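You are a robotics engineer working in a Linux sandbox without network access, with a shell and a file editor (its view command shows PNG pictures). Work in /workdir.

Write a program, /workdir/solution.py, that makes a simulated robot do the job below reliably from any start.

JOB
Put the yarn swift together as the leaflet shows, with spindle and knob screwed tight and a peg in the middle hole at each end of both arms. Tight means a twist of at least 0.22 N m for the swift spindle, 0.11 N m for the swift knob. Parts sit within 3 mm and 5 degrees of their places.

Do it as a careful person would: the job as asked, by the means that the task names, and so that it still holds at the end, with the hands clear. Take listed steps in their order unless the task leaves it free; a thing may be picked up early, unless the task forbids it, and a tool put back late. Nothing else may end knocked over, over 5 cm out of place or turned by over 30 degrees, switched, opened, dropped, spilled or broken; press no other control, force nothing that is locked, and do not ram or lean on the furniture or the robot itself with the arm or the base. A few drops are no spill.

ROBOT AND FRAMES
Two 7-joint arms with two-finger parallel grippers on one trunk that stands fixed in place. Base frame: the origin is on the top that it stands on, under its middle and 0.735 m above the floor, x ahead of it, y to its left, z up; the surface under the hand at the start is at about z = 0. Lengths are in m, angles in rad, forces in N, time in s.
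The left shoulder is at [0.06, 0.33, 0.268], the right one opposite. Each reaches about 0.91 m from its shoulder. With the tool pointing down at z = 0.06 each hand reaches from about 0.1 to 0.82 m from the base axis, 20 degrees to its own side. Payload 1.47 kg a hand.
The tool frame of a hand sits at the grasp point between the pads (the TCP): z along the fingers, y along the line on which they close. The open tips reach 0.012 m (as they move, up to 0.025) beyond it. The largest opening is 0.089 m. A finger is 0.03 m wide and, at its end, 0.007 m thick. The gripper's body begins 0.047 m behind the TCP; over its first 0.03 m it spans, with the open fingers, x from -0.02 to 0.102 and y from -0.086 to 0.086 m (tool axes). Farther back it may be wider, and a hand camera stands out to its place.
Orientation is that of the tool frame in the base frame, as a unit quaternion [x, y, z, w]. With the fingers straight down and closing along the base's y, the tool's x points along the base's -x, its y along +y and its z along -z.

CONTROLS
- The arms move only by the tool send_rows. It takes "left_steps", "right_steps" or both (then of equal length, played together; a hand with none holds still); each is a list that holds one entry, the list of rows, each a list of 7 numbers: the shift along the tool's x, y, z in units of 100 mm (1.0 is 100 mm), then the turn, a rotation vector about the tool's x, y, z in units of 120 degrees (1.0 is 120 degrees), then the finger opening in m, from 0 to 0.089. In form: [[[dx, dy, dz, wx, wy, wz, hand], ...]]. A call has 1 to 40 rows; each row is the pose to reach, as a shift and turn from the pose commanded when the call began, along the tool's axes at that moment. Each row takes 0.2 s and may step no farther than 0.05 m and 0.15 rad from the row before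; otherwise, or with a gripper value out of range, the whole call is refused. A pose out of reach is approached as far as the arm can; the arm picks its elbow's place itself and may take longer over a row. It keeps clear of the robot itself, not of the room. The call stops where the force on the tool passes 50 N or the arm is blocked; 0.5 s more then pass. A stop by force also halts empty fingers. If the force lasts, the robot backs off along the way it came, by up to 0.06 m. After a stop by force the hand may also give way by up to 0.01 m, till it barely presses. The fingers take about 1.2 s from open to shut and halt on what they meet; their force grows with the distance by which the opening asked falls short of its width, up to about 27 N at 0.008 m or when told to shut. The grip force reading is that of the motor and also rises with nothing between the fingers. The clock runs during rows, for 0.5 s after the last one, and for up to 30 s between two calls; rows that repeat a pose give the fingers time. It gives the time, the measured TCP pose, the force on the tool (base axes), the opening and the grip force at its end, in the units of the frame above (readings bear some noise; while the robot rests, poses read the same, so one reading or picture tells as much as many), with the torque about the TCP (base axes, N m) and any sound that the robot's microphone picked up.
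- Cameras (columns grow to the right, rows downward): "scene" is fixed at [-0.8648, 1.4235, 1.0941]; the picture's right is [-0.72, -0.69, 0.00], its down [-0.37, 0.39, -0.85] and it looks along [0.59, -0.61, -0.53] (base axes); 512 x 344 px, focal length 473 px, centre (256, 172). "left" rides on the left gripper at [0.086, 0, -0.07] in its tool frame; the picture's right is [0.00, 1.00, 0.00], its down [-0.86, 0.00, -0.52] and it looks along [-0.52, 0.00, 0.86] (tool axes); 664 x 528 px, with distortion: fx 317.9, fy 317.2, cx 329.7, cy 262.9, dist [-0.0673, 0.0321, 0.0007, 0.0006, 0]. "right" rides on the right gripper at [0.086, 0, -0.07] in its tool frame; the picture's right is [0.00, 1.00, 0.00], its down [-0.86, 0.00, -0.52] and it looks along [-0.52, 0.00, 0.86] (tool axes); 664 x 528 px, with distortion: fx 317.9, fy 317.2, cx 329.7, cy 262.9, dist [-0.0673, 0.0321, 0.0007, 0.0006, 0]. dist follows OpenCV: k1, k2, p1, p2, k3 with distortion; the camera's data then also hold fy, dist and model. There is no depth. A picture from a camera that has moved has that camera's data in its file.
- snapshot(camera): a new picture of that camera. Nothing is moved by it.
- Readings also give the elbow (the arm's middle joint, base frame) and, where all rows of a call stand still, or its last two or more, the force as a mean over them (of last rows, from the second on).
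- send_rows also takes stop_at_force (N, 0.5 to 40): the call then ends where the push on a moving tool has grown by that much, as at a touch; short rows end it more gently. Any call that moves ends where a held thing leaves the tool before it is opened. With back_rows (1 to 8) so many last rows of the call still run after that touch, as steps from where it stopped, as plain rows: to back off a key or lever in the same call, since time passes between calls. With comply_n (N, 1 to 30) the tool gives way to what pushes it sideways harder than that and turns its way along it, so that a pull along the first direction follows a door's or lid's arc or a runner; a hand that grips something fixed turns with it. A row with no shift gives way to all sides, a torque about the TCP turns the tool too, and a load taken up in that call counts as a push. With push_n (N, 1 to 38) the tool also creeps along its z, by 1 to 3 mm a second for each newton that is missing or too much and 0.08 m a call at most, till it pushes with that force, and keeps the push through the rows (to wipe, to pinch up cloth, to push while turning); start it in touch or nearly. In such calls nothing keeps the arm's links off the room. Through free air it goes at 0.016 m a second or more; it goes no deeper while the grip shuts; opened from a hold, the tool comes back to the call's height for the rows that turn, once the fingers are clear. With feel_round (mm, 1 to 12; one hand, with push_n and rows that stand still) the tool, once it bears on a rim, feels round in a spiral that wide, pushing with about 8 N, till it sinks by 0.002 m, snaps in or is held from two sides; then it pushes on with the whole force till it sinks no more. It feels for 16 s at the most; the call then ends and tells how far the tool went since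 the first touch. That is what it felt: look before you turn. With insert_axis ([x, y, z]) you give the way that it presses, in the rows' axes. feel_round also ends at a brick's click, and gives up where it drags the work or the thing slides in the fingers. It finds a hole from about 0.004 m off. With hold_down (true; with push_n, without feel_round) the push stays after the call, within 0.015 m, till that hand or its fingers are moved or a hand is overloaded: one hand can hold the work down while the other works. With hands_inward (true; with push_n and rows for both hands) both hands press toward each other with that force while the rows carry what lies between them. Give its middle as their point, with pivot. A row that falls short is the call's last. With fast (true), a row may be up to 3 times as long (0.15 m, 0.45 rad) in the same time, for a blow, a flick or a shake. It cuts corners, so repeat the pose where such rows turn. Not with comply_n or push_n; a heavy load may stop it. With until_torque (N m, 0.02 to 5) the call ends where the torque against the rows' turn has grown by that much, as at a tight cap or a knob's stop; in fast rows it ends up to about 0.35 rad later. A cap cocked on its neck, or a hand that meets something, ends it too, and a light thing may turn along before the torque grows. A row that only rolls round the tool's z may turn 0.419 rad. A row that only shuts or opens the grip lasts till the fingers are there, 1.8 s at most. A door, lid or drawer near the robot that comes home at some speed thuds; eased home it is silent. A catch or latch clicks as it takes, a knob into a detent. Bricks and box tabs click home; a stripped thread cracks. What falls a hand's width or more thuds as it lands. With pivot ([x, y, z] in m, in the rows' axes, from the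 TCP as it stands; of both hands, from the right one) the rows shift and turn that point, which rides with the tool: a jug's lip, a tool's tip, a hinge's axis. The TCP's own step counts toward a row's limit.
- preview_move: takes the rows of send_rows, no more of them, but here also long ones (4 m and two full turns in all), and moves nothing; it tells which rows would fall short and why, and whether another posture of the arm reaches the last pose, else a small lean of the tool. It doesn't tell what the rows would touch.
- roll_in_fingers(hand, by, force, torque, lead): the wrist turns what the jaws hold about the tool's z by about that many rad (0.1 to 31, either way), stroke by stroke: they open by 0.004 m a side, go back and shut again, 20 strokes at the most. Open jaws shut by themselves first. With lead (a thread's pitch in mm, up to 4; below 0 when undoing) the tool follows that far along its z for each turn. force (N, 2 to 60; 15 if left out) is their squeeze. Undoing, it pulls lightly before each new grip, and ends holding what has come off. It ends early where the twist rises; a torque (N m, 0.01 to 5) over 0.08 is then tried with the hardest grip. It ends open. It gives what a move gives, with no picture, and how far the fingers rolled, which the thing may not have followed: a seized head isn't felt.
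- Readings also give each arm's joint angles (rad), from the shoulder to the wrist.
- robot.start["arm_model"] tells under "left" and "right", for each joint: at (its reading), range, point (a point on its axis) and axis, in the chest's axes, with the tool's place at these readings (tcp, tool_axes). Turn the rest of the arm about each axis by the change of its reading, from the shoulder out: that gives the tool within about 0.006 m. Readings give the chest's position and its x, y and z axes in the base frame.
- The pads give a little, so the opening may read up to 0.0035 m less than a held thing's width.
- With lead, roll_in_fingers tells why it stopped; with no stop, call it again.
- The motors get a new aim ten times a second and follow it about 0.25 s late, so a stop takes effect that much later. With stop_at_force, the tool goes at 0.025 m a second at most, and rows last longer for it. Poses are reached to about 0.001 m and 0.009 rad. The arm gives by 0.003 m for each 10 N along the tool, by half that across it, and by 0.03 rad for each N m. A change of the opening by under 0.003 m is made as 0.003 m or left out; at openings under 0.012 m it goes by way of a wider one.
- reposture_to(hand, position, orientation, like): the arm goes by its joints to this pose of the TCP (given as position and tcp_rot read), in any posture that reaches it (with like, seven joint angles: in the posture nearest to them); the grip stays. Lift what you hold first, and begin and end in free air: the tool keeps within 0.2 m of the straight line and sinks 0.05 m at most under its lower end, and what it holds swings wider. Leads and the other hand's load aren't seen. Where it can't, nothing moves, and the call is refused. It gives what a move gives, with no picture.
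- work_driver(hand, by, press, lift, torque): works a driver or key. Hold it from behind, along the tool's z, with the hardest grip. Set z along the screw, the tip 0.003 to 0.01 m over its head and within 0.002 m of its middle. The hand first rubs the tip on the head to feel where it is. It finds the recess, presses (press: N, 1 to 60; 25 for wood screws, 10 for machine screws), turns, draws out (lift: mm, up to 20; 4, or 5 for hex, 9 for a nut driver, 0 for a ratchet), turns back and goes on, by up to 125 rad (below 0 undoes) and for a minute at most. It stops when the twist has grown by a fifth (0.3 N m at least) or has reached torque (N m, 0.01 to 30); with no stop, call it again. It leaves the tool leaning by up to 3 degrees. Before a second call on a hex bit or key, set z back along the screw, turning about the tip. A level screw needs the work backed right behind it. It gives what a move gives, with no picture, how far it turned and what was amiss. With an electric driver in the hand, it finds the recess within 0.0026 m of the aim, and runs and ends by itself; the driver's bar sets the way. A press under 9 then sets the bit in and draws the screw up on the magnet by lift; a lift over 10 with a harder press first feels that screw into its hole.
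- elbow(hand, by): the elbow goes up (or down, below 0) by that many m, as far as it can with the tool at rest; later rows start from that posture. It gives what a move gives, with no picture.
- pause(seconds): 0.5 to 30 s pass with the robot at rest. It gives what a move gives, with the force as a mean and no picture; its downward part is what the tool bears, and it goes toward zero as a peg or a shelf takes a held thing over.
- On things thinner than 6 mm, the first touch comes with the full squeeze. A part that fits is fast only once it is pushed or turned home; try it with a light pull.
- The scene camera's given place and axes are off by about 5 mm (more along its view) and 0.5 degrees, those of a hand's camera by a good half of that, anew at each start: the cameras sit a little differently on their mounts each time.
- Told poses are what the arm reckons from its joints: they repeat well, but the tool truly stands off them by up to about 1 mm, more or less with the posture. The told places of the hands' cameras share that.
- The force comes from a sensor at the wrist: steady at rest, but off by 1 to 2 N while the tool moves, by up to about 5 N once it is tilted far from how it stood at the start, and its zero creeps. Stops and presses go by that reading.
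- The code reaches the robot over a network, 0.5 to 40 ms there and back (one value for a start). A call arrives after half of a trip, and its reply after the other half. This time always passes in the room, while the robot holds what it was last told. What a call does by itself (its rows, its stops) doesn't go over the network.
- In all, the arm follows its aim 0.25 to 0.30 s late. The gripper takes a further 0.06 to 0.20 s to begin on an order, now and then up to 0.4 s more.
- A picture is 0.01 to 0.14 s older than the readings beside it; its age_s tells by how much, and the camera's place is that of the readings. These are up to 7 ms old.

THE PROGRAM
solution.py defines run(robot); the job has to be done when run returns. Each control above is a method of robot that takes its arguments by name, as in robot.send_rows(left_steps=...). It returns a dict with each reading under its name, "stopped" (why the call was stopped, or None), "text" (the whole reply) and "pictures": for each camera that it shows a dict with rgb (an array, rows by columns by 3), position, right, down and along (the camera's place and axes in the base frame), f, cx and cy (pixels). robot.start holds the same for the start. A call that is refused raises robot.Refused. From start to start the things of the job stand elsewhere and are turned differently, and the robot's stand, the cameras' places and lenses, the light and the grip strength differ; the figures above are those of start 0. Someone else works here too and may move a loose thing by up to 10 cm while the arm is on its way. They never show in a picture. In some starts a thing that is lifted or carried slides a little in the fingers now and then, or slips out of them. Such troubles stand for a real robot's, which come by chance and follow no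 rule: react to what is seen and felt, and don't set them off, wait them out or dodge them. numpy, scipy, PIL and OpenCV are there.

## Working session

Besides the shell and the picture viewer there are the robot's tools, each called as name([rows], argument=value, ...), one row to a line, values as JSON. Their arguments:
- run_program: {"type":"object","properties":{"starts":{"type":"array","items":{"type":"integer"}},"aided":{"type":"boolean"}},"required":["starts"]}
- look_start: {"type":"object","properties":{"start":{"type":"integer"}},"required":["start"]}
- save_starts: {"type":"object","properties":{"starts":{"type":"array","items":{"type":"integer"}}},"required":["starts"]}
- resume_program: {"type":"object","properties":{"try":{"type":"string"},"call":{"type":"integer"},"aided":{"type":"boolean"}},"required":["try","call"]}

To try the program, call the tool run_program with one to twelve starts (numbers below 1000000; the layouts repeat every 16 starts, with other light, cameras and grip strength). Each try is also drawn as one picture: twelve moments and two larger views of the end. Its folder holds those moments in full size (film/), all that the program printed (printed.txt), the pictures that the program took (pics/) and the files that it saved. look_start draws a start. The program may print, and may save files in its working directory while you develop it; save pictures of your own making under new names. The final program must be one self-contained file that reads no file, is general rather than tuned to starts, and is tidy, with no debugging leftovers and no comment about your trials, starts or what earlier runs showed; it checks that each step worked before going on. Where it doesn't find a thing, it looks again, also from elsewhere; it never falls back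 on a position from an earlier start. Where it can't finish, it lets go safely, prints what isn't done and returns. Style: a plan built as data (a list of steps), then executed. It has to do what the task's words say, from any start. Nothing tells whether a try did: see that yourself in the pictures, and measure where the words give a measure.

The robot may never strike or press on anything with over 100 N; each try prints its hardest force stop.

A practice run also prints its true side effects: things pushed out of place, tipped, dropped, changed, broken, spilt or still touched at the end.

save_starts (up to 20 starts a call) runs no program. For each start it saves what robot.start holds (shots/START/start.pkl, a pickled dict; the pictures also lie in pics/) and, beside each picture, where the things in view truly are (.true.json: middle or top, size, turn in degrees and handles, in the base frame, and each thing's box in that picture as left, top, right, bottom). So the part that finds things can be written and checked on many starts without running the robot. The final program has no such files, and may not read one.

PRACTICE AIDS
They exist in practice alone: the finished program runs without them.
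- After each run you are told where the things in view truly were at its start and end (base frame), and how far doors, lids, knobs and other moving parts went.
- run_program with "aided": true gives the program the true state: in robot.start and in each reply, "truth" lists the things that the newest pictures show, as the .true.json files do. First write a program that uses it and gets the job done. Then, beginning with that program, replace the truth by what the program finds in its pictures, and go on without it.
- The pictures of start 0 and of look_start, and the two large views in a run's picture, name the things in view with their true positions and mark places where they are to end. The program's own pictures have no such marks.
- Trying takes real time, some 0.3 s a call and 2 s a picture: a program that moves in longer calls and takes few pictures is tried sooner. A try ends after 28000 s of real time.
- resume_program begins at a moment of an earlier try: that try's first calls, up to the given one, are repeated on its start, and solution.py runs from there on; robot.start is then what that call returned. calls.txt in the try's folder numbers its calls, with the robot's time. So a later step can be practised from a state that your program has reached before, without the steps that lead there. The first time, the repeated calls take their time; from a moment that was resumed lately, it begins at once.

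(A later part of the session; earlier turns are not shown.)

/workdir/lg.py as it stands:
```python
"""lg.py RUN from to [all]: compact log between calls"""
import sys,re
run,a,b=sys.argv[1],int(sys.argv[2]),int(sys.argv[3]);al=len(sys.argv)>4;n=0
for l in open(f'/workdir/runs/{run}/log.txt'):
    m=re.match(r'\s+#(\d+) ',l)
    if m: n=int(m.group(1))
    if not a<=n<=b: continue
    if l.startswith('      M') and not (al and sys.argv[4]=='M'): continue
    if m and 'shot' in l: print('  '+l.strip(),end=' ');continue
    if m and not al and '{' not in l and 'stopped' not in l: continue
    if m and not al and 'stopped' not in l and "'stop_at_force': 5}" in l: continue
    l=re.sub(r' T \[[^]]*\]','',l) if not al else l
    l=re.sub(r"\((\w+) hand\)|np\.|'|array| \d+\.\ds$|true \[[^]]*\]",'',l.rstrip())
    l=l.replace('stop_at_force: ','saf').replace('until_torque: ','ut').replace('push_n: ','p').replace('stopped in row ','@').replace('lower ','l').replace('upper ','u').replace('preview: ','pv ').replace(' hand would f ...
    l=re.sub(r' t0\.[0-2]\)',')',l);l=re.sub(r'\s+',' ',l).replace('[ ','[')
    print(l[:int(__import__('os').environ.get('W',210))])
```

run_program(starts=[16,17,18,19,20,23,24,25,28,29,30,31], aided=true)

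```text
start 16: the program ran to its end; ended at 650 s after 500 calls; force stops 0; side effects: none; picture: runs/020_start16/film.png
truly, at the start (base frame, m): upper swift foot middle [0.28, 0.614, 0.019], turned -106.0 degrees; bearing ring middle [0.094, 0.521, 0.004], turned 94.0 degrees; bearing ring middle [0.038, 0.538, 0.004], turned -152.0 degrees; swift arm middle [0.394, 0.492, 0.018], turned -84.0 degrees; swift arm middle [0.405, -0.045, 0.018], turned -90.0 degrees; swift peg middle [0.29, -0.06, 0.062], turned -90.0 degrees; swift peg middle [0.29, -0.108, 0.062], turned -90.0 degrees; swift peg middle [0.29, -0.156, 0.062], turned -90.0 degrees; swift peg middle [0.29, -0.204, 0.062], turned -90.0 degrees; swift spindle middle [0.211, 0.286, 0.026], turned -87.0 degrees; swift knob middle [0.232, -0.086, 0.021], turned -77.0 degrees; yarn swift leaflet middle [0.569, 0.268, 0.133], turned -90.0 degrees; lower swift foot middle [0.29, 0.2, 0.02], turned -90.0 degrees; green work board middle [0.29, 0.2, 0.014], turned -90.0 degrees
truly, at the end (base frame, m): upper swift foot middle [0.294, 0.198, 0.02], turned -173.0 degrees; bearing ring middle [0.094, 0.521, 0.004], turned 94.0 degrees; bearing ring middle [0.294, 0.198, 0.059], turned -159.0 degrees; swift arm middle [0.294, 0.198, 0.072], turned -83.0 degrees; swift arm middle [0.294, 0.198, 0.072], turned 7.0 degrees; swift peg middle [0.29, -0.06, 0.062], turned -90.0 degrees; swift peg middle [0.29, -0.108, 0.062], turned -90.0 degrees; swift peg middle [0.29, -0.156, 0.062], turned -90.0 degrees; swift peg middle [0.29, -0.204, 0.062], turned -90.0 degrees; swift spindle middle [0.294, 0.198, 0.057], turned 16.0 degrees; swift knob middle [0.232, -0.086, 0.021], turned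 -77.0 degrees
put upper ring: the upper ring is seen in another place at every look
put upper ring: the upper ring is seen in another place at every look
put upper ring: the upper ring is seen in another place at every look
put upper ring: the upper ring is seen in another place at every look
Not done: put upper ring, put knob, screw knob, tighten knob, put peg 1, put peg 2, put peg 3, put peg 4, square arms
calls 500 shots 67 sim 650 cpu 79

start 17: the program ran to its end; ended at 308 s after 135 calls; force stops 0; side effects: none; picture: runs/020_start17/film.png
truly, at the start (base frame, m): swift arm middle [0.455, 0.195, 0.018], turned -90.0 degrees; swift arm middle [0.455, -0.295, 0.018], turned -90.0 degrees; swift peg middle [0.34, -0.31, 0.062], turned -90.0 degrees; swift peg middle [0.34, -0.358, 0.062], turned -90.0 degrees; swift peg middle [0.34, -0.406, 0.062], turned -90.0 degrees; swift peg middle [0.34, -0.454, 0.062], turned -90.0 degrees; swift spindle middle [0.214, 0.096, 0.026], turned -78.0 degrees; swift knob middle [0.244, -0.331, 0.021], turned -78.0 degrees; yarn swift leaflet middle [0.616, -0.145, 0.133], turned -92.0 degrees; lower swift foot middle [0.34, -0.05, 0.02], turned -90.0 degrees; green work board middle [0.34, -0.05, 0.014], turned -90.0 degrees
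truly, at the end (base frame, m): upper swift foot middle [0.34, -0.05, 0.02], turned 0.0 degrees; bearing ring middle [0.245, 0.327, 0.013], turned 41.0 degrees; bearing ring middle [0.178, 0.334, 0.009], turned -132.0 degrees; swift arm middle [0.455, 0.195, 0.018], turned -90.0 degrees; swift arm middle [0.455, -0.295, 0.018], turned -90.0 degrees; swift peg middle [0.34, -0.31, 0.062], turned -90.0 degrees; swift peg middle [0.34, -0.358, 0.062], turned -90.0 degrees; swift peg middle [0.34, -0.406, 0.062], turned -90.0 degrees; swift peg middle [0.34, -0.454, 0.062], turned -90.0 degrees; swift spindle middle [0.236, 0.059, 0.024], turned -46.0 degrees; swift knob middle [0.244, -0.331, 0.021], turned -78.0 degrees
put upper foot: the upper foot slipped out of the left hand
put spindle: the spindle slipped out of the left hand
put spindle: no hand has a free way to the place of the spindle
put spindle: no hand has a free way to set the spindle down
put spindle: no hand has a free way to set the spindle down
no hand has a free way to set the spindle down
Not done: put spindle, screw spindle, tighten spindle, put lower ring, put lower arm, put upper arm, put upper ring, put knob, screw knob, tighten knob, put peg 1, put peg 2, put peg 3, put peg 4, square arms
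calls 135 shots 36 sim 308 cpu 64

start 18: the program ran to its end; ended at 1280 s after 562 calls; force stops 0; side effects: swift peg3 on the floor; picture: runs/020_start18/film.png
truly, at the start (base frame, m): upper swift foot middle [0.192, 0.233, 0.02], turned -88.0 degrees; bearing ring middle [0.037, 0.532, 0.004], turned 64.0 degrees; swift arm middle [0.363, 0.5, 0.018], turned -82.0 degrees; swift arm middle [0.405, -0.045, 0.018], turned -90.0 degrees; swift peg middle [0.29, -0.06, 0.062], turned -90.0 degrees; swift peg middle [0.29, -0.108, 0.062], turned -90.0 degrees; swift peg middle [0.29, -0.156, 0.062], turned -90.0 degrees; swift peg middle [0.29, -0.204, 0.062], turned -90.0 degrees; swift spindle middle [0.265, 0.505, 0.026], turned 170.0 degrees; swift knob middle [0.212, -0.082, 0.021], turned 158.0 degrees; yarn swift leaflet middle [0.564, 0.216, 0.133], turned -92.0 degrees; lower swift foot middle [0.29, 0.2, 0.02], turned -90.0 degrees; green work board middle [0.29, 0.2, 0.014], turned -90.0 degrees
truly, at the end (base frame, m): upper swift foot middle [0.3, 0.197, 0.02], turned 1.0 degrees; bearing ring middle [0.3, 0.197, 0.085], turned 64.0 degrees; swift arm middle [0.3, 0.197, 0.072], turned -86.0 degrees; swift arm middle [0.3, 0.197, 0.072], turned 4.0 degrees; swift peg middle [0.309, 0.052, 0.115], turned -39.0 degrees; swift peg middle [0.234, 0.263, 0.019], turned -131.0 degrees; swift peg middle [0.155, 0.188, 0.115], turned -162.0 degrees; swift peg middle [0.178, -0.784, -0.725], turned -30.0 degrees; swift spindle middle [0.3, 0.197, 0.057], turned -123.0 degrees; swift knob middle [0.3, 0.197, 0.102], turned 37.0 degrees
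put peg 4: the peg 4 does not go into its place
put peg 4: the peg 4 does not go into its place
put peg 4: no hand has a free way to the peg 4
put peg 4: no hand has a free way to the peg 4
Not done: put peg 4, square arms
calls 562 shots 101 sim 1280 cpu 174

start 19: the program ran to its end; ended at 1064 s after 492 calls; force stops 0; side effects: none; picture: runs/020_start19/film.png
truly, at the start (base frame, m): upper swift foot middle [0.298, 0.387, 0.018], turned -85.0 degrees; bearing ring middle [0.199, 0.237, 0.013], turned -158.0 degrees; bearing ring middle [0.185, 0.288, 0.011], turned -176.0 degrees; swift arm middle [0.455, 0.195, 0.018], turned -90.0 degrees; swift arm middle [0.455, -0.295, 0.018], turned -90.0 degrees; swift peg middle [0.34, -0.31, 0.062], turned -90.0 degrees; swift peg middle [0.34, -0.358, 0.062], turned -90.0 degrees; swift peg middle [0.34, -0.406, 0.062], turned -90.0 degrees; swift peg middle [0.34, -0.454, 0.062], turned -90.0 degrees; swift spindle middle [0.28, 0.114, 0.026], turned -1.0 degrees; swift knob middle [0.26, -0.351, 0.021], turned 46.0 degrees; yarn swift leaflet middle [0.61, -0.085, 0.133], turned -88.0 degrees; lower swift foot middle [0.34, -0.05, 0.02], turned -90.0 degrees; green work board middle [0.34, -0.05, 0.014], turned -90.0 degrees
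truly, at the end (base frame, m): upper swift foot middle [0.336, -0.049, 0.02], turned 3.0 degrees; bearing ring middle [0.336, -0.049, 0.085], turned -175.0 degrees; swift arm middle [0.336, -0.049, 0.072], turned -94.0 degrees; swift arm middle [0.336, -0.049, 0.072], turned 177.0 degrees; swift peg middle [0.485, -0.062, 0.121], turned -91.0 degrees; swift peg middle [0.122, 0.107, 0.01], turned -159.0 degrees; swift peg middle [0.235, 0.034, 0.019], turned -74.0 degrees; swift peg middle [0.244, -0.168, 0.019], turned -126.0 degrees; swift spindle middle [0.337, -0.049, 0.057], turned -98.0 degrees; swift knob middle [0.337, -0.049, 0.102], turned 137.0 degrees; lower swift foot middle [0.337, -0.049, 0.02], turned -87.0 degrees; green work board middle [0.34, -0.05, 0.014], turned -90.0 degrees
put peg 4: the right hand has no clear way
put peg 4: the right hand has no clear way
put peg 4: the right hand has no clear way
put peg 4: the peg 4 is not seen in its place
the right hand has no clear way
Not done: put peg 4, square arms
calls 492 shots 86 sim 1064 cpu 114

start 20: the program ran to its end; ended at 1250 s after 536 calls; force stops 0; side effects: swift peg1 on the floor; picture: runs/020_start20/film.png
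truly, at the start (base frame, m): upper swift foot middle [0.401, 0.27, 0.02], turned -89.0 degrees; bearing ring middle [0.172, 0.353, 0.004], turned -43.0 degrees; swift arm middle [0.455, 0.295, 0.018], turned -90.0 degrees; swift arm middle [0.455, -0.195, 0.018], turned -90.0 degrees; swift peg middle [0.34, -0.21, 0.062], turned -90.0 degrees; swift peg middle [0.34, -0.258, 0.062], turned -90.0 degrees; swift peg middle [0.34, -0.306, 0.062], turned -90.0 degrees; swift peg middle [0.34, -0.354, 0.062], turned -90.0 degrees; swift spindle middle [0.194, 0.178, 0.026], turned -160.0 degrees; swift knob middle [0.232, -0.228, 0.021], turned -117.0 degrees; lower swift foot middle [0.34, 0.05, 0.02], turned -90.0 degrees; green work board middle [0.34, 0.05, 0.014], turned -90.0 degrees; yarn swift leaflet middle [0.612, 0.068, 0.133], turned -87.0 degrees
truly, at the end (base frame, m): upper swift foot middle [0.34, 0.054, 0.02], turned 3.0 degrees; bearing ring middle [0.34, 0.054, 0.085], turned -56.0 degrees; swift arm middle [0.341, 0.054, 0.072], turned -120.0 degrees; swift arm middle [0.341, 0.054, 0.072], turned 150.0 degrees; swift peg middle [0.357, 0.314, 0.019], turned -143.0 degrees; swift peg middle [-0.466, -0.228, -0.725], turned -56.0 degrees; swift peg middle [0.047, 0.037, 0.01], turned 39.0 degrees; swift peg middle [0.423, 0.12, 0.019], turned -144.0 degrees; swift spindle middle [0.34, 0.054, 0.057], turned -123.0 degrees; swift knob middle [0.34, 0.054, 0.102], turned 54.0 degrees
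put spindle: no hand has a free way to the place of the spindle
put peg 4: the peg 4 is not seen in its place
put peg 4: no hand has a free way to the peg 4
put peg 4: no hand has a free way to the peg 4
put peg 4: no hand has a free way to the peg 4
Not done: put peg 4, square arms
calls 536 shots 95 sim 1250 cpu 182

start 23: the program ran to its end; ended at 872 s after 413 calls; force stops 0; side effects: none; picture: runs/020_start23/film.png
truly, at the start (base frame, m): upper swift foot middle [0.322, 0.454, 0.019], turned -99.0 degrees; bearing ring middle [0.159, 0.334, 0.013], turned 66.0 degrees; swift arm middle [0.405, 0.295, 0.018], turned -90.0 degrees; swift arm middle [0.405, -0.195, 0.018], turned -90.0 degrees; swift peg middle [0.29, -0.21, 0.062], turned -90.0 degrees; swift peg middle [0.29, -0.258, 0.062], turned -90.0 degrees; swift peg middle [0.29, -0.306, 0.062], turned -90.0 degrees; swift peg middle [0.29, -0.354, 0.062], turned -90.0 degrees; swift spindle middle [0.187, 0.142, 0.026], turned -40.0 degrees; swift knob middle [0.195, -0.25, 0.021], turned -90.0 degrees; yarn swift leaflet middle [0.56, 0.05, 0.133], turned -90.0 degrees; lower swift foot middle [0.29, 0.05, 0.02], turned -90.0 degrees; green work board middle [0.29, 0.05, 0.014], turned -90.0 degrees
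truly, at the end (base frame, m): upper swift foot middle [0.297, 0.051, 0.02], turned -175.0 degrees; bearing ring middle [0.159, 0.334, 0.013], turned 66.0 degrees; swift arm middle [0.298, 0.05, 0.072], turned -85.0 degrees; swift arm middle [0.298, 0.051, 0.072], turned 5.0 degrees; swift peg middle [0.29, -0.21, 0.062], turned -90.0 degrees; swift peg middle [0.291, -0.258, 0.062], turned -90.0 degrees; swift peg middle [0.291, -0.306, 0.062], turned -90.0 degrees; swift peg middle [0.291, -0.354, 0.062], turned -90.0 degrees; swift spindle middle [0.297, 0.051, 0.057], turned 14.0 degrees; swift knob middle [0.196, -0.25, 0.021], turned -90.0 degrees
put spindle: the spindle does not go into its place
put spindle: the spindle does not go into its place
put upper ring: no hand has a free way to the upper ring
put upper ring: no hand has a free way to the upper ring
put upper ring: no hand has a free way to the upper ring
put upper ring: no hand has a free way to the upper ring
Not done: put upper ring, put knob, screw knob, tighten knob, put peg 1, put peg 2, put peg 3, put peg 4, square arms
calls 413 shots 62 sim 871 cpu 78

start 24: the program ran to its end; ended at 1679 s after 765 calls; force stops 0; side effects: none; picture: runs/020_start24/film.png
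truly, at the start (base frame, m): upper swift foot middle [0.358, 0.443, 0.02], turned 113.0 degrees; bearing ring middle [0.111, 0.545, 0.004], turned -33.0 degrees; bearing ring middle [0.226, 0.554, 0.013], turned -36.0 degrees; swift arm middle [0.455, 0.345, 0.018], turned -90.0 degrees; swift arm middle [0.455, -0.145, 0.018], turned -90.0 degrees; swift peg middle [0.34, -0.16, 0.062], turned -90.0 degrees; swift peg middle [0.34, -0.208, 0.062], turned -90.0 degrees; swift peg middle [0.34, -0.256, 0.062], turned -90.0 degrees; swift peg middle [0.34, -0.304, 0.062], turned -90.0 degrees; swift spindle middle [0.268, 0.196, 0.026], turned -7.0 degrees; swift knob middle [0.245, -0.2, 0.021], turned -90.0 degrees; yarn swift leaflet middle [0.609, 0.207, 0.133], turned -91.0 degrees; lower swift foot middle [0.34, 0.1, 0.02], turned -90.0 degrees; green work board middle [0.34, 0.1, 0.014], turned -90.0 degrees
truly, at the end (base frame, m): upper swift foot middle [0.357, 0.095, 0.02], turned -163.0 degrees; bearing ring middle [0.357, 0.096, 0.085], turned -39.0 degrees; swift arm middle [0.357, 0.096, 0.072], turned -73.0 degrees; swift arm middle [0.357, 0.096, 0.072], turned -162.0 degrees; swift peg middle [0.314, 0.234, 0.115], turned -9.0 degrees; swift peg middle [0.218, 0.05, 0.112], turned 112.0 degrees; swift peg middle [0.4, -0.043, 0.115], turned -88.0 degrees; swift peg middle [0.494, 0.141, 0.12], turned 49.0 degrees; swift knob middle [0.357, 0.095, 0.102], turned 83.0 degrees
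put spindle: the spindle does not go into its place
put spindle: the spindle does not go into its place
put spindle: the spindle does not go into its place
put peg 3: the peg 3 does not go into its place
put peg 3: the peg 3 does not go into its place
The swift is put together.
calls 765 shots 122 sim 1679 cpu 226

start 25: the program ran to its end; ended at 674 s after 303 calls; force stops 0; side effects: none; picture: runs/020_start25/film.png
truly, at the start (base frame, m): upper swift foot middle [0.303, 0.525, 0.019], turned -63.0 degrees; bearing ring middle [0.112, 0.441, 0.004], turned 94.0 degrees; bearing ring middle [0.187, 0.552, 0.012], turned 65.0 degrees; swift arm middle [0.455, 0.345, 0.018], turned -90.0 degrees; swift arm middle [0.455, -0.145, 0.018], turned -90.0 degrees; swift peg middle [0.34, -0.16, 0.062], turned -90.0 degrees; swift peg middle [0.34, -0.208, 0.062], turned -90.0 degrees; swift peg middle [0.34, -0.256, 0.062], turned -90.0 degrees; swift peg middle [0.34, -0.304, 0.062], turned -90.0 degrees; swift knob middle [0.205, -0.187, 0.021], turned 47.0 degrees; yarn swift leaflet middle [0.623, 0.064, 0.133], turned -90.0 degrees; lower swift foot middle [0.34, 0.1, 0.02], turned -90.0 degrees; green work board middle [0.34, 0.1, 0.014], turned -90.0 degrees
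truly, at the end (base frame, m): upper swift foot middle [0.355, 0.102, 0.02], turned -173.0 degrees; bearing ring middle [0.112, 0.441, 0.004], turned 94.0 degrees; bearing ring middle [0.185, 0.553, 0.011], turned 65.0 degrees; swift arm middle [0.455, 0.346, 0.018], turned -90.0 degrees; swift arm middle [0.455, -0.144, 0.018], turned -90.0 degrees; swift spindle middle [0.268, 0.007, 0.026], turned 9.0 degrees; swift knob middle [0.205, -0.186, 0.021], turned 47.0 degrees
put spindle: the spindle does not go into its place
put spindle: the spindle slipped out of the left hand
put spindle: the spindle does not go into its place
put spindle: the spindle does not go into its place
Not done: put spindle, screw spindle, tighten spindle, put lower ring, put lower arm, put upper arm, put upper ring, put knob, screw knob, tighten knob, put peg 1, put peg 2, put peg 3, put peg 4, square arms
calls 303 shots 51 sim 674 cpu 61

start 28: the program ran to its end; ended at 736 s after 296 calls; force stops 0; side effects: none; picture: runs/020_start28/film.png
truly, at the start (base frame, m): upper swift foot middle [0.214, -0.04, 0.019], turned 130.0 degrees; bearing ring middle [0.175, 0.173, 0.008], turned -121.0 degrees; bearing ring middle [0.127, 0.239, 0.004], turned -175.0 degrees; swift arm middle [0.43, 0.209, 0.018], turned 98.0 degrees; swift arm middle [0.455, -0.395, 0.018], turned -90.0 degrees; swift peg middle [0.34, -0.41, 0.062], turned -90.0 degrees; swift peg middle [0.34, -0.458, 0.062], turned -90.0 degrees; swift peg middle [0.34, -0.506, 0.062], turned -90.0 degrees; swift peg middle [0.34, -0.554, 0.062], turned -90.0 degrees; swift spindle middle [0.293, 0.194, 0.026], turned 8.0 degrees; swift knob middle [0.18, -0.432, 0.017], turned -91.0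 degrees; lower swift foot middle [0.34, -0.15, 0.02], turned -90.0 degrees; green work board middle [0.34, -0.15, 0.014], turned -90.0 degrees; yarn swift leaflet middle [0.614, -0.172, 0.133], turned -89.0 degrees
truly, at the end (base frame, m): upper swift foot middle [0.346, -0.151, 0.02], turned -177.0 degrees; bearing ring middle [0.173, 0.173, 0.004], turned -112.0 degrees; bearing ring middle [0.127, 0.239, 0.004], turned -175.0 degrees; swift arm middle [0.43, 0.209, 0.018], turned 98.0 degrees; swift arm middle [0.455, -0.395, 0.018], turned -90.0 degrees; swift peg middle [0.34, -0.41, 0.062], turned -90.0 degrees; swift peg middle [0.34, -0.458, 0.062], turned -90.0 degrees; swift peg middle [0.34, -0.506, 0.062], turned -90.0 degrees; swift peg middle [0.341, -0.554, 0.062], turned -90.0 degrees; swift spindle middle [0.346, -0.151, 0.063], turned 91.0 degrees; swift knob middle [0.18, -0.432, 0.017], turned -90.0 degrees
put spindle: the spindle does not go into its place
put spindle: the spindle does not go into its place
put spindle: the spindle does not go into its place
put spindle: the spindle does not go into its place
no hand has a free way to set the spindle down
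Not done: put spindle, screw spindle, tighten spindle, put lower ring, put lower arm, put upper arm, put upper ring, put knob, screw knob, tighten knob, put peg 1, put peg 2, put peg 3, put peg 4, square arms
calls 296 shots 47 sim 736 cpu 51

start 29: the program ran to its end; ended at 153 s after 60 calls; force stops 0; side effects: none; picture: runs/020_start29/film.png
truly, at the start (base frame, m): upper swift foot middle [0.132, 0.069, 0.017], turned -100.0 degrees; bearing ring middle [0.208, 0.328, 0.013], turned 88.0 degrees; swift arm middle [0.351, 0.326, 0.018], turned -90.0 degrees; swift arm middle [0.405, -0.245, 0.018], turned -90.0 degrees; swift peg middle [0.29, -0.26, 0.062], turned -90.0 degrees; swift peg middle [0.29, -0.308, 0.062], turned -90.0 degrees; swift peg middle [0.29, -0.356, 0.062], turned -90.0 degrees; swift peg middle [0.29, -0.404, 0.062], turned -90.0 degrees; swift spindle middle [0.264, 0.323, 0.026], turned -95.0 degrees; swift knob middle [0.195, -0.3, 0.021], turned -90.0 degrees; yarn swift leaflet middle [0.562, 0.025, 0.133], turned -93.0 degrees; green work board middle [0.29, 0.0, 0.014], turned -90.0 degrees
truly, at the end (base frame, m): upper swift foot middle [0.132, 0.069, 0.017], turned -100.0 degrees; bearing ring middle [0.208, 0.328, 0.013], turned 88.0 degrees; swift arm middle [0.351, 0.326, 0.018], turned -90.0 degrees; swift arm middle [0.405, -0.245, 0.018], turned -90.0 degrees; swift peg middle [0.29, -0.26, 0.062], turned -90.0 degrees; swift peg middle [0.29, -0.308, 0.062], turned -90.0 degrees; swift peg middle [0.29, -0.356, 0.062], turned -90.0 degrees; swift peg middle [0.29, -0.404, 0.062], turned -90.0 degrees; swift spindle middle [0.264, 0.323, 0.026], turned -95.0 degrees; swift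 knob middle [0.195, -0.3, 0.021], turned -90.0 degrees
put upper foot: no hand has a free way to the upper foot
put upper foot: no hand has a free way to the upper foot
put upper foot: no hand has a free way to the upper foot
put upper foot: no hand has a free way to the upper foot
Not done: put upper foot, put spindle, screw spindle, tighten spindle, put lower ring, put lower arm, put upper arm, put upper ring, put knob, screw knob, tighten knob, put peg 1, put peg 2, put peg 3, put peg 4, square arms
calls 60 shots 24 sim 153 cpu 29

start 30: the program ran to its end; ended at 977 s after 451 calls; force stops 0; side effects: none; picture: runs/020_start30/film.png
truly, at the start (base frame, m): upper swift foot middle [0.31, 0.451, 0.02], turned 142.0 degrees; bearing ring middle [0.205, 0.59, 0.013], turned 75.0 degrees; bearing ring middle [0.073, 0.483, 0.004], turned 31.0 degrees; swift arm middle [0.455, 0.395, 0.018], turned -90.0 degrees; swift arm middle [0.455, -0.095, 0.018], turned -90.0 degrees; swift peg middle [0.34, -0.11, 0.062], turned -90.0 degrees; swift peg middle [0.34, -0.158, 0.062], turned -90.0 degrees; swift peg middle [0.34, -0.206, 0.062], turned -90.0 degrees; swift peg middle [0.34, -0.254, 0.062], turned -90.0 degrees; swift spindle middle [0.187, 0.254, 0.017], turned -10.0 degrees; swift knob middle [0.245, -0.15, 0.021], turned -90.0 degrees; yarn swift leaflet middle [0.613, 0.168, 0.133], turned -91.0 degrees; lower swift foot middle [0.34, 0.15, 0.02], turned -90.0 degrees; green work board middle [0.34, 0.15, 0.014], turned -90.0 degrees
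truly, at the end (base frame, m): upper swift foot middle [0.339, 0.149, 0.02], turned 179.0 degrees; bearing ring middle [0.339, 0.149, 0.085], turned 9.0 degrees; swift arm middle [0.339, 0.149, 0.072], turned -90.0 degrees; swift arm middle [0.339, 0.149, 0.072], turned 0.0 degrees; swift peg middle [0.34, 0.005, 0.115], turned -31.0 degrees; swift peg middle [0.339, 0.294, 0.115], turned -31.0 degrees; swift peg middle [0.485, 0.15, 0.115], turned -115.0 degrees; swift peg middle [0.195, 0.149, 0.115], turned -19.0 degrees; swift spindle middle [0.339, 0.149, 0.057], turned -112.0 degrees; swift knob middle [0.339, 0.149, 0.102], turned 66.0 degrees
put spindle: the spindle slipped out of the left hand
The swift is put together.
calls 451 shots 80 sim 976 cpu 93

start 31: the program ran to its end; ended at 678 s after 298 calls; force stops 0; side effects: none; picture: runs/020_start31/film.png
truly, at the start (base frame, m): upper swift foot middle [0.354, 0.211, 0.02], turned -73.0 degrees; bearing ring middle [0.059, 0.249, 0.004], turned 169.0 degrees; bearing ring middle [0.24, 0.366, 0.013], turned 83.0 degrees; swift arm middle [0.455, 0.195, 0.018], turned -90.0 degrees; swift arm middle [0.455, -0.295, 0.018], turned -90.0 degrees; swift peg middle [0.34, -0.31, 0.062], turned -90.0 degrees; swift peg middle [0.34, -0.358, 0.062], turned -90.0 degrees; swift peg middle [0.34, -0.406, 0.062], turned -90.0 degrees; swift peg middle [0.34, -0.454, 0.062], turned -90.0 degrees; swift spindle middle [0.233, -0.01, 0.026], turned 3.0 degrees; swift knob middle [0.298, -0.361, 0.021], turned 79.0 degrees; yarn swift leaflet middle [0.608, -0.074, 0.133], turned -90.0 degrees; lower swift foot middle [0.34, -0.05, 0.02], turned -90.0 degrees; green work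 board middle [0.34, -0.05, 0.014], turned -90.0 degrees
truly, at the end (base frame, m): upper swift foot middle [0.337, -0.05, 0.02], turned -179.0 degrees; bearing ring middle [0.059, 0.249, 0.004], turned 169.0 degrees; swift arm middle [0.337, -0.05, 0.072], turned -89.0 degrees; swift arm middle [0.337, -0.049, 0.072], turned -179.0 degrees; swift peg middle [0.34, -0.31, 0.062], turned -90.0 degrees; swift peg middle [0.34, -0.358, 0.062], turned -90.0 degrees; swift peg middle [0.34, -0.406, 0.062], turned -90.0 degrees; swift peg middle [0.34, -0.454, 0.062], turned -90.0 degrees; swift spindle middle [0.337, -0.05, 0.057], turned -101.0 degrees; swift knob middle [0.298, -0.361, 0.021], turned 79.0 degrees
put upper ring: no hand has a free way to the upper ring
put upper ring: no hand has a free way to the upper ring
put upper ring: no hand has a free way to the upper ring
put upper ring: no hand has a free way to the upper ring
Not done: put upper ring, put knob, screw knob, tighten knob, put peg 1, put peg 2, put peg 3, put peg 4, square arms
calls 298 shots 52 sim 678 cpu 107
```

```bash
cd /workdir && grep -n "=== \|!!" runs/020_start28/log.txt | head -30; W=230 python lg.py 020_start28 60 135
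```

```text
1:=== STEP 0 call 0
2:=== take_stock 
66:=== STEP 1 call 46
67:=== put upper foot
98:=== STEP 2 call 68
99:=== put spindle
151:  !! the spindle does not go into its place
166:=== STEP 2r1 call 125
167:=== put spindle
221:  !! the spindle does not go into its place
236:=== STEP 2r2 call 184
237:=== put spindle
291:  !! the spindle does not go into its place
306:=== STEP 2r3 call 243
307:=== put spindle
361:  !! the spindle does not go into its place
369:=== STEP 17 call 296
  #62 shot 20 left  sight_load (sh0.78 q0.74, grip, (38.9 -0.1 28.2 y-179.8 t179.6), err [0.7 -0.1 0.7] y180 t0)
 sight_swift (sh1.00, [(lfoot, 1.00, (340.1 -150.1 9.0 y89.9))], err [0.1 -0.1 0. ] y-90 t0)
 #64 164s send l n29 {saf3} [301.7 -150. 37.5] w31.9 F [-0.1 0. 0.1] @28 : TOUCH
 feel_in (True, over floor 0.5, free, ([-0.2, 0. , -0.9]))
  #68 shot 21 left  sight_swift (sh0.97, [(lfoot, 0.96, (340.1 -150.2 9.0 y89.8))], err [0.1 -0.2 -0. ] y-90 t0)
 in_place (ufoot, True, sh0.99, d0.5, (340.5 -150.1 9.4 y179.7), err [0.5 -0.1 0.4] y180 t0)
=== STEP 2 call 68
=== put spindle
 choose_grasp (spindle, left, [0.264, -0.497, 0.04, -4.084, 0.202, 0.147], 0.052, True_)
  #72 shot 22 left  locate (spindle, q0.98, (289.6 218.7 26.1 y8.1 t90.0), err [0.3 -1.3 0.1] y8 t90)
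 choose_grasp (spindle, left, [0.264, -0.501, 0.04, -4.072, 0.2, 0.149], 0.052, True_)
  #76 shot 23 left  close_on (spindle, sh0.96, (289.8 218.9 26.1 y10.6 t90.2), err [-0.7 -0.2 -0. ] y7 t90, grip, (-11.6 -0.0 17.3 y-13.1 t104.5))
  #82 shot 24 left  sight_load (sh0.65 q0.65, grip, (-11.1 0.4 17.2 y-12.5 t105.2), err [-0.7 -0.1 0.6] y89 t0)
 sight_swift (sh0.99, [(lfoot, 1.00, (339.8 -149.8 9.0 y89.7))], err [-0.2 0.2 -0. ] y-90 t0)
 #84 192s send l n18 {saf3} [337.4 -135.7 62.7] w33.1 F [-0.3 0.3 0.7] @7 : TOUCH
 feel_in (False, over floor 9.4, free, ([-0.2, 0.6, -0.2]))
  #99 shot 25 left  sight_load (sh0.66 q0.66, grip, (-11.0 -0.1 17.1 y-12.6 t105.0), err [-0.4 0.4 0.7] y89 t1)
 sight_swift (sh0.99, [(lfoot, 0.96, (340.8 -149.5 9.0 y90.1))], err [-0.2 0.5 -0. ] y-90 t0)
 #101 238s send l n18 {saf3} [338. -136.1 62.6] w33.1 F [-0.4 0.5 0.5] @7 : TOUCH
 feel_in (False, over floor 9.5, free, ([-0.4, 0.8, -0.3]))
 !! the spindle does not go into its place
 #116 286s send l n17 {saf3} [267.8 -33.2 39.8] w33.1 F [-0.2 -0.1 0.4] @15 : TOUCH
  #119 shot 26 left  locate (spindle, q0.98, (265.9 -18.0 26.1 y8.1 t90.0), err [0.5 -1. 0.1] y8 t90)
 set_down 
  #123 shot 27 right   #125 shot 28 right  sight_swift (sh0.99, [(lfoot, 1.00, (341.6 -149.6 9.0 y90.4))], err [0.6 0.4 -0. ] y-89 t0)
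=== STEP 2r1 call 125
=== put spindle
 choose_grasp (spindle, left, [0.419, -1.051, 0.04, -3.521, 0.093, 0.232], 0.052, True_)
  #132 shot 29 left  locate (spindle, q0.98, (265.7 -18.1 26.1 y8.2 t90.0), err [0.4 -1.1 0.1] y8 t90)
 choose_grasp (spindle, left, [0.419, -1.051, 0.04, -3.519, 0.092, 0.232], 0.052, True_)
```

```bash
cd /workdir && W=200 python lg.py 020_start28 82 113 all | cut -c1-150; for r in 16 17 18 19 20 23 24 25 30 31; do echo "-- $r"; awk '/=== put spindle/{f=1} /=== screw|=== put lower ring/{f=0} f' runs/020_start$r/log.txt | grep -E "sight_load|feel_in|TOUCH|!!" | grep -v "'stop_at_force': 5" | sed -E "s/ T \[[^]]*\]//; s/ true \[[^]]*\]//; s/\{'stop_at_force': 3\}//; s/'free'.*//; s/ +/ /g; s/stopped.*//" | cut -c1-130 | head -12; done
```

```text
  #82 shot 24 left  sight_load (sh0.65 q0.65, grip, (-11.1 0.4 17.2 y-12.5 t105.2), err [-0.7 -0.1 0.6] y89 t0)
 sight_swift (sh0.99, [(lfoot, 1.00, (339.8 -149.8 9.0 y89.7))], err [-0.2 0.2 -0. ] y-90 t0)
 #83 190s send l n5 [337.3 -135.6 66.6] w33.1 F [-0.2 0.4 0. ] T [0.05 0.01 0.01]
 #84 192s send l n18 {saf3} [337.4 -135.7 62.7] w33.1 F [-0.3 0.3 0.7] T [0.08 0.01 0.02] @7 : TOUCH
 #85 194s send l n9 [337.6 -136. 62. ] w33.1 F [-0.3 0. 2.8] T [0.28 0.03 0.04]
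 #86 197s send l n12 [337.8 -136.1 61.8] w33.1 F [-2.2 0.5 3.4] T [0.34 0.08 0.12]
 #87 201s send l n15 [338.2 -135.9 61.9] w33.1 F [-2.1 0.8 3.4] T [0.36 0.07 0.18]
 #88 204s send l n14 [338.2 -135.6 61.9] w33.1 F [-1.1 0.1 3.5] T [0.33 0.04 0.07]
 #89 207s send l n12 [337.9 -135.5 62. ] w33.1 F [-0.3 -0.1 3.1] T [0.31 0.02 0. ]
 #90 210s send l n12 [338.1 -135.7 61.7] w33.1 F [-0.9 1.3 3.6] T [0.4 0.05 0.08]
 #91 214s send l n16 [338.3 -135.7 61.6] w33.1 F [-2.2 0.9 3.9] T [0.42 0.08 0.21]
 #92 218s send l n20 [339.7 -136.1 62.1] w33.1 F [-2.3 0.4 3.4] T [0.26 0.06 -0.08]
 #93 223s send l n20 [339. -136.7 62. ] w33.1 F [-2. -1. 4.] T [0.37 0.07 0.16]
 #94 227s send l n16 [338.6 -135.9 62.1] w33.1 F [-0.4 -0.8 3. ] T [0.21 0. 0. ]
 #95 230s send l n13 [338.6 -136. 61.9] w33.1 F [-1. 0.2 3.9] T [0.4 0.04 0.03]
 feel_in (False, over floor 9.4, free, ([-0.2, 0.6, -0.2]))
 #96 232s send l n5 [338.1 -136.2 72.7] w33.1 F [-0.3 0.5 -0.3] T [0. -0.01 0.02]
 #98 233s send l n6 [336.9 -136.3 92.5] w33.1 F [-0.4 0.8 -0.3] T [0. -0.01 0.03]
  #99 shot 25 left  sight_load (sh0.66 q0.66, grip, (-11.0 -0.1 17.1 y-12.6 t105.0), err [-0.4 0.4 0.7] y89 t1)
 sight_swift (sh0.99, [(lfoot, 0.96, (340.8 -149.5 9.0 y90.1))], err [-0.2 0.5 -0. ] y-90 t0)
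 #100 236s send l n5 [338. -135.8 66.6] w33.1 F [-0.3 0.7 -0.2] T [0.02 0. 0.02]
 #101 238s send l n18 {saf3} [338. -136.1 62.6] w33.1 F [-0.4 0.5 0.5] T [0.06 0. 0.03] @7 : TOUCH
 #102 240s send l n9 [338. -136.5 61.9] w33.1 F [-0.5 -0.1 2.6] T [0.25 0.01 0.04]
 #103 243s send l n12 [338.5 -136.6 61.7] w33.1 F [-1.3 0.1 4.2] T [0.41 0.07 0.11]
 #104 246s send l n15 [338.6 -136.4 61.8] w33.1 F [-2.7 0.5 4. ] T [0.4 0.1 0.17]
 #105 250s send l n14 [338.6 -136.2 62. ] w33.1 F [-1. 0.3 3.7] T [0.38 0.06 0.1 ]
 #106 253s send l n12 [338.4 -136.1 62. ] w33.1 F [-0.6 0.1 3.2] T [0.31 0.02 0.05]
 #107 256s send l n12 [338.6 -136.3 61.9] w33.1 F [-1. 1.4 3. ] T [0.34 0.04 0.07]
 #108 260s send l n16 [339.5 -137. 62. ] w33.1 F [-3.1 -0.2 4.9] T [0.48 0.09 0.3 ]
 #109 264s send l n20 [339.4 -136.7 61.9] w33.1 F [-3.3 0.4 5.1] T [0.51 0.1 0.3 ]
 #110 269s send l n20 [339.4 -136. 61.8] w33.1 F [-1.3 1.1 4.7] T [0.39 0.05 -0.12]
 #111 272s send l n16 [339.3 -135.9 61.8] w33.1 F [-2.2 1.3 4.8] T [0.49 0.08 0.13]
 #112 276s send l n13 [339. -135.8 61.9] w33.1 F [0. 1.1 4.2] T [0.45 0.03 -0.04]
 feel_in (False, over floor 9.5, free, ([-0.4, 0.8, -0.3]))
 #113 277s send l n5 [338.7 -135.8 72.6] w33.1 F [-0.2 0.4 -0.4] T [-0.01 -0.01 0.01]
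 !! the spindle does not go into its place
-- 16
 #84 194s send l n17 [329.6 486.6 38.9] w33.3 F [-0.3 -0.1 0.8] 
 sight_load ('sh0.58 q0.58', 'grip', '(-12.4 0.2 16.8 y-6.9 t104.5)', 'err [0.9 1.1 0.8] y62 t0') 0.5s
 #104 225s send l n18 [294. 213.5 64.4] w33.3 F [ 0.1 -0.1 -0.1] 
 #109 238s send l n13 [295.4 213.1 53.8] w33.3 F [0.2 0. 0.6] 
 feel_in (True, 'over floor 0.3', 
-- 17
 !! the spindle slipped out of the left hand
 !! no hand has a free way to the place of the spindle
 #131 297s send l n22 [240. 64.9 44.6] w33.1 F [-0.2 0.1 0.6] 
-- 18
 sight_load ('sh0.65 q0.65', 'grip', '(-10.8 0.2 16.2 y-5.5 t104.4)', 'err [ 1.1 -0.4 1.5] y-72 t0') 0.5s
 #88 212s send l n18 [297.4 188.5 52.8] w33.3 F [ 0.9 -1.4 0.5] 
 feel_in (True, 'over floor 1.0', 
-- 19
 sight_load ('sh0.65 q0.65', 'grip', '(-11.2 -0.4 17.2 y3.4 t104.5)', 'err [0.6 0.5 1.3] y-48 t0') 0.5s
 #89 216s send r n18 [347.3 -61.2 53.1] w33.2 F [-0.8 0.5 -0.4] 
 feel_in (True, 'over floor 0.6', 
-- 20
 !! no hand has a free way to the place of the spindle
 #85 215s send r n17 [265.6 130.3 39.5] w33.1 F [-0.2 0. 0.3] 
 sight_load ('sh0.68 q0.68', 'grip', '(-11.6 0.1 16.2 y-9.3 t104.6)', 'err [ 1.8 -1.2 1.1] y-74 t0') 0.7s
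 #116 283s send r n18 [347.1 38. 52.5] w33.1 F [ 0.4 -0.6 0. ] 
 feel_in (True, 'over floor -0.1', 
-- 23
 sight_load ('sh0.60 q0.60', 'grip', '(-11.8 -0.1 17.1 y-17.5 t104.2)', 'err [-0.4 0.1 1.1] y74 t1') 0.5s
 #84 198s send l n18 [289.3 63. 63.7] w33.1 F [0.2 0. 0.3] 
 #93 222s send l n14 [291.7 63.1 64. ] w33.1 F [ 0.3 -0.7 7.3] 
 feel_in (False, 'over floor 11.5', 
 sight_load ('sh0.58 q0.58', 'grip', '(-10.3 0.0 17.0 y-17.6 t104.1)', 'err [-0.5 -0.6 0.8] y74 t0') 0.6s
 #103 245s send l n18 [292.1 64.2 65. ] w33.1 F [ 0.2 -0.6 2.3] 
 #106 249s send l n17 [292.5 64.2 64.5] w33.1 F [-0.3 -1. 1.9] 
 feel_in (False, 'over floor 13.0', 
 !! the spindle does not go into its place
 #121 297s send l n17 [217.3 -31.6 39.5] w33.1 F [-0.2 0.1 0.5] 
 sight_load ('sh0.61 q0.61', 'grip', '(-11.2 0.0 18.1 y-14.6 t104.4)', 'err [-0.5 0. 0.9] y77 t0') 0.5s
 #144 328s send l n17 [293.1 64.2 63.5] w33.1 F [ 0.2 -0.5 2. ] 
-- 24
 sight_load ('sh0.69 q0.69', 'grip', '(-10.7 -0.1 17.3 y-5.4 t104.6)', 'err [-0.6 -0.2 1.3] y99 t1') 0.5s
 #85 200s send l n18 [340.8 113.7 63.4] w33.1 F [-0.4 -0.9 1.4] 
 feel_in (False, 'over floor 11.0', 
 sight_load ('sh0.67 q0.67', 'grip', '(-10.2 -0.0 17.0 y-5.6 t104.3)', 'err [-0.3 -0.3 1.4] y99 t1') 0.6s
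 #102 245s send l n18 [341.7 114.1 63.7] w33.1 F [-0.1 0.2 -0.2] 
 feel_in (False, 'over floor 12.1', 
 !! the spindle does not go into its place
 #118 295s send l n17 [267.4 18. 40. ] w33.1 F [-0.5 -0.1 0.8] 
 sight_load ('sh0.66 q0.66', 'grip', '(-11.5 0.0 17.2 y6.0 t104.7)', 'err [-0.2 0.5 1.1] y96 t0') 0.6s
 #140 326s send l n18 [356.9 114.4 63.3] w33.1 F [ 0. -0.2 0.7] 
 feel_in (False, 'over floor 9.8', 
 sight_load ('sh0.64 q0.64', 'grip', '(-11.2 -0.0 17.4 y6.0 t104.7)', 'err [0.8 0.5 1.2] y95 t1') 0.5s
-- 25
 #81 196s send l n17 [342.5 377.4 39.8] w33.3 F [0.1 0.2 0.1] 
 sight_load ('sh0.67 q0.67', 'grip', '(-11.5 0.0 17.2 y2.1 t104.4)', 'err [-0.3 0.6 0.8] y101 t1') 0.6s
 #102 232s send l n18 [338.5 113.5 63.4] w33.3 F [0.7 0.3 0.3] 
 #106 239s send l n14 [339. 113.5 63.1] w33.3 F [-0.8 -1.4 10.8] 
 #113 258s send l n14 [341.3 113.5 63.5] w33.3 F [-1.7 -1.4 12.3] 
 feel_in (False, 'over floor 10.9', 
 sight_load ('sh0.66 q0.66', 'grip', '(-13.8 0.3 16.5 y2.3 t103.2)', 'err [-1.1 -1. -0.6] y102 t3') 0.6s
 #123 281s send l n18 [337.1 113. 66.5] w33.3 F [ 0.4 0.7 -0.5] 
 feel_in (False, 'over floor 11.3', 
 !! the spindle does not go into its place
 #139 332s send l n17 [265.7 16.3 38.3] w33.3 F [-0.3 0.4 0.7] 
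 sight_load ('sh0.45 q0.45', 'grip', '(-11.3 -0.4 17.4 y-3.6 t102.0)', 'err [ 3.4 12.8 5.3] y80 t1') 0.6s
-- 30
 !! the spindle slipped out of the left hand
 sight_load ('sh0.69 q0.69', 'grip', '(-10.9 0.1 17.3 y6.0 t104.9)', 'err [-0. -0.9 0.6] y-60 t1') 0.5s
 #107 233s send l n18 [329.3 139.3 52.6] w33.6 F [ 1.3 0.8 -0.2] 
 feel_in (True, 'over floor 0.3', 
-- 31
 sight_load ('sh0.64 q0.64', 'grip', '(-13.7 -0.1 16.8 y-2.4 t102.7)', 'err [-0.1 -0.8 1. ] y-50 t1') 0.6s
 #97 215s send r n18 [345.9 -62.4 55.3] w33.1 F [0.6 0.3 0.2] 
 feel_in (True, 'over floor 0.9', 
```

```bash
cd /workdir && ls runs/020_start28/film | head -20; python - <<'E'
from PIL import Image
import glob
f=sorted(glob.glob('/workdir/runs/020_start28/film/*'))
print([Image.open(x).size for x in f][:3], Image.open('/workdir/runs/020_start28/film.png').size)
E
```

```text
00_0s.png
01_27s.png
02_54s.png
03_92s.png
04_149s.png
05_190s.png
06_240s.png
07_302s.png
08_377s.png
09_501s.png
10_619s.png
11_736s.png
[(640, 400), (640, 400), (640, 400)] (1280, 1000)
```

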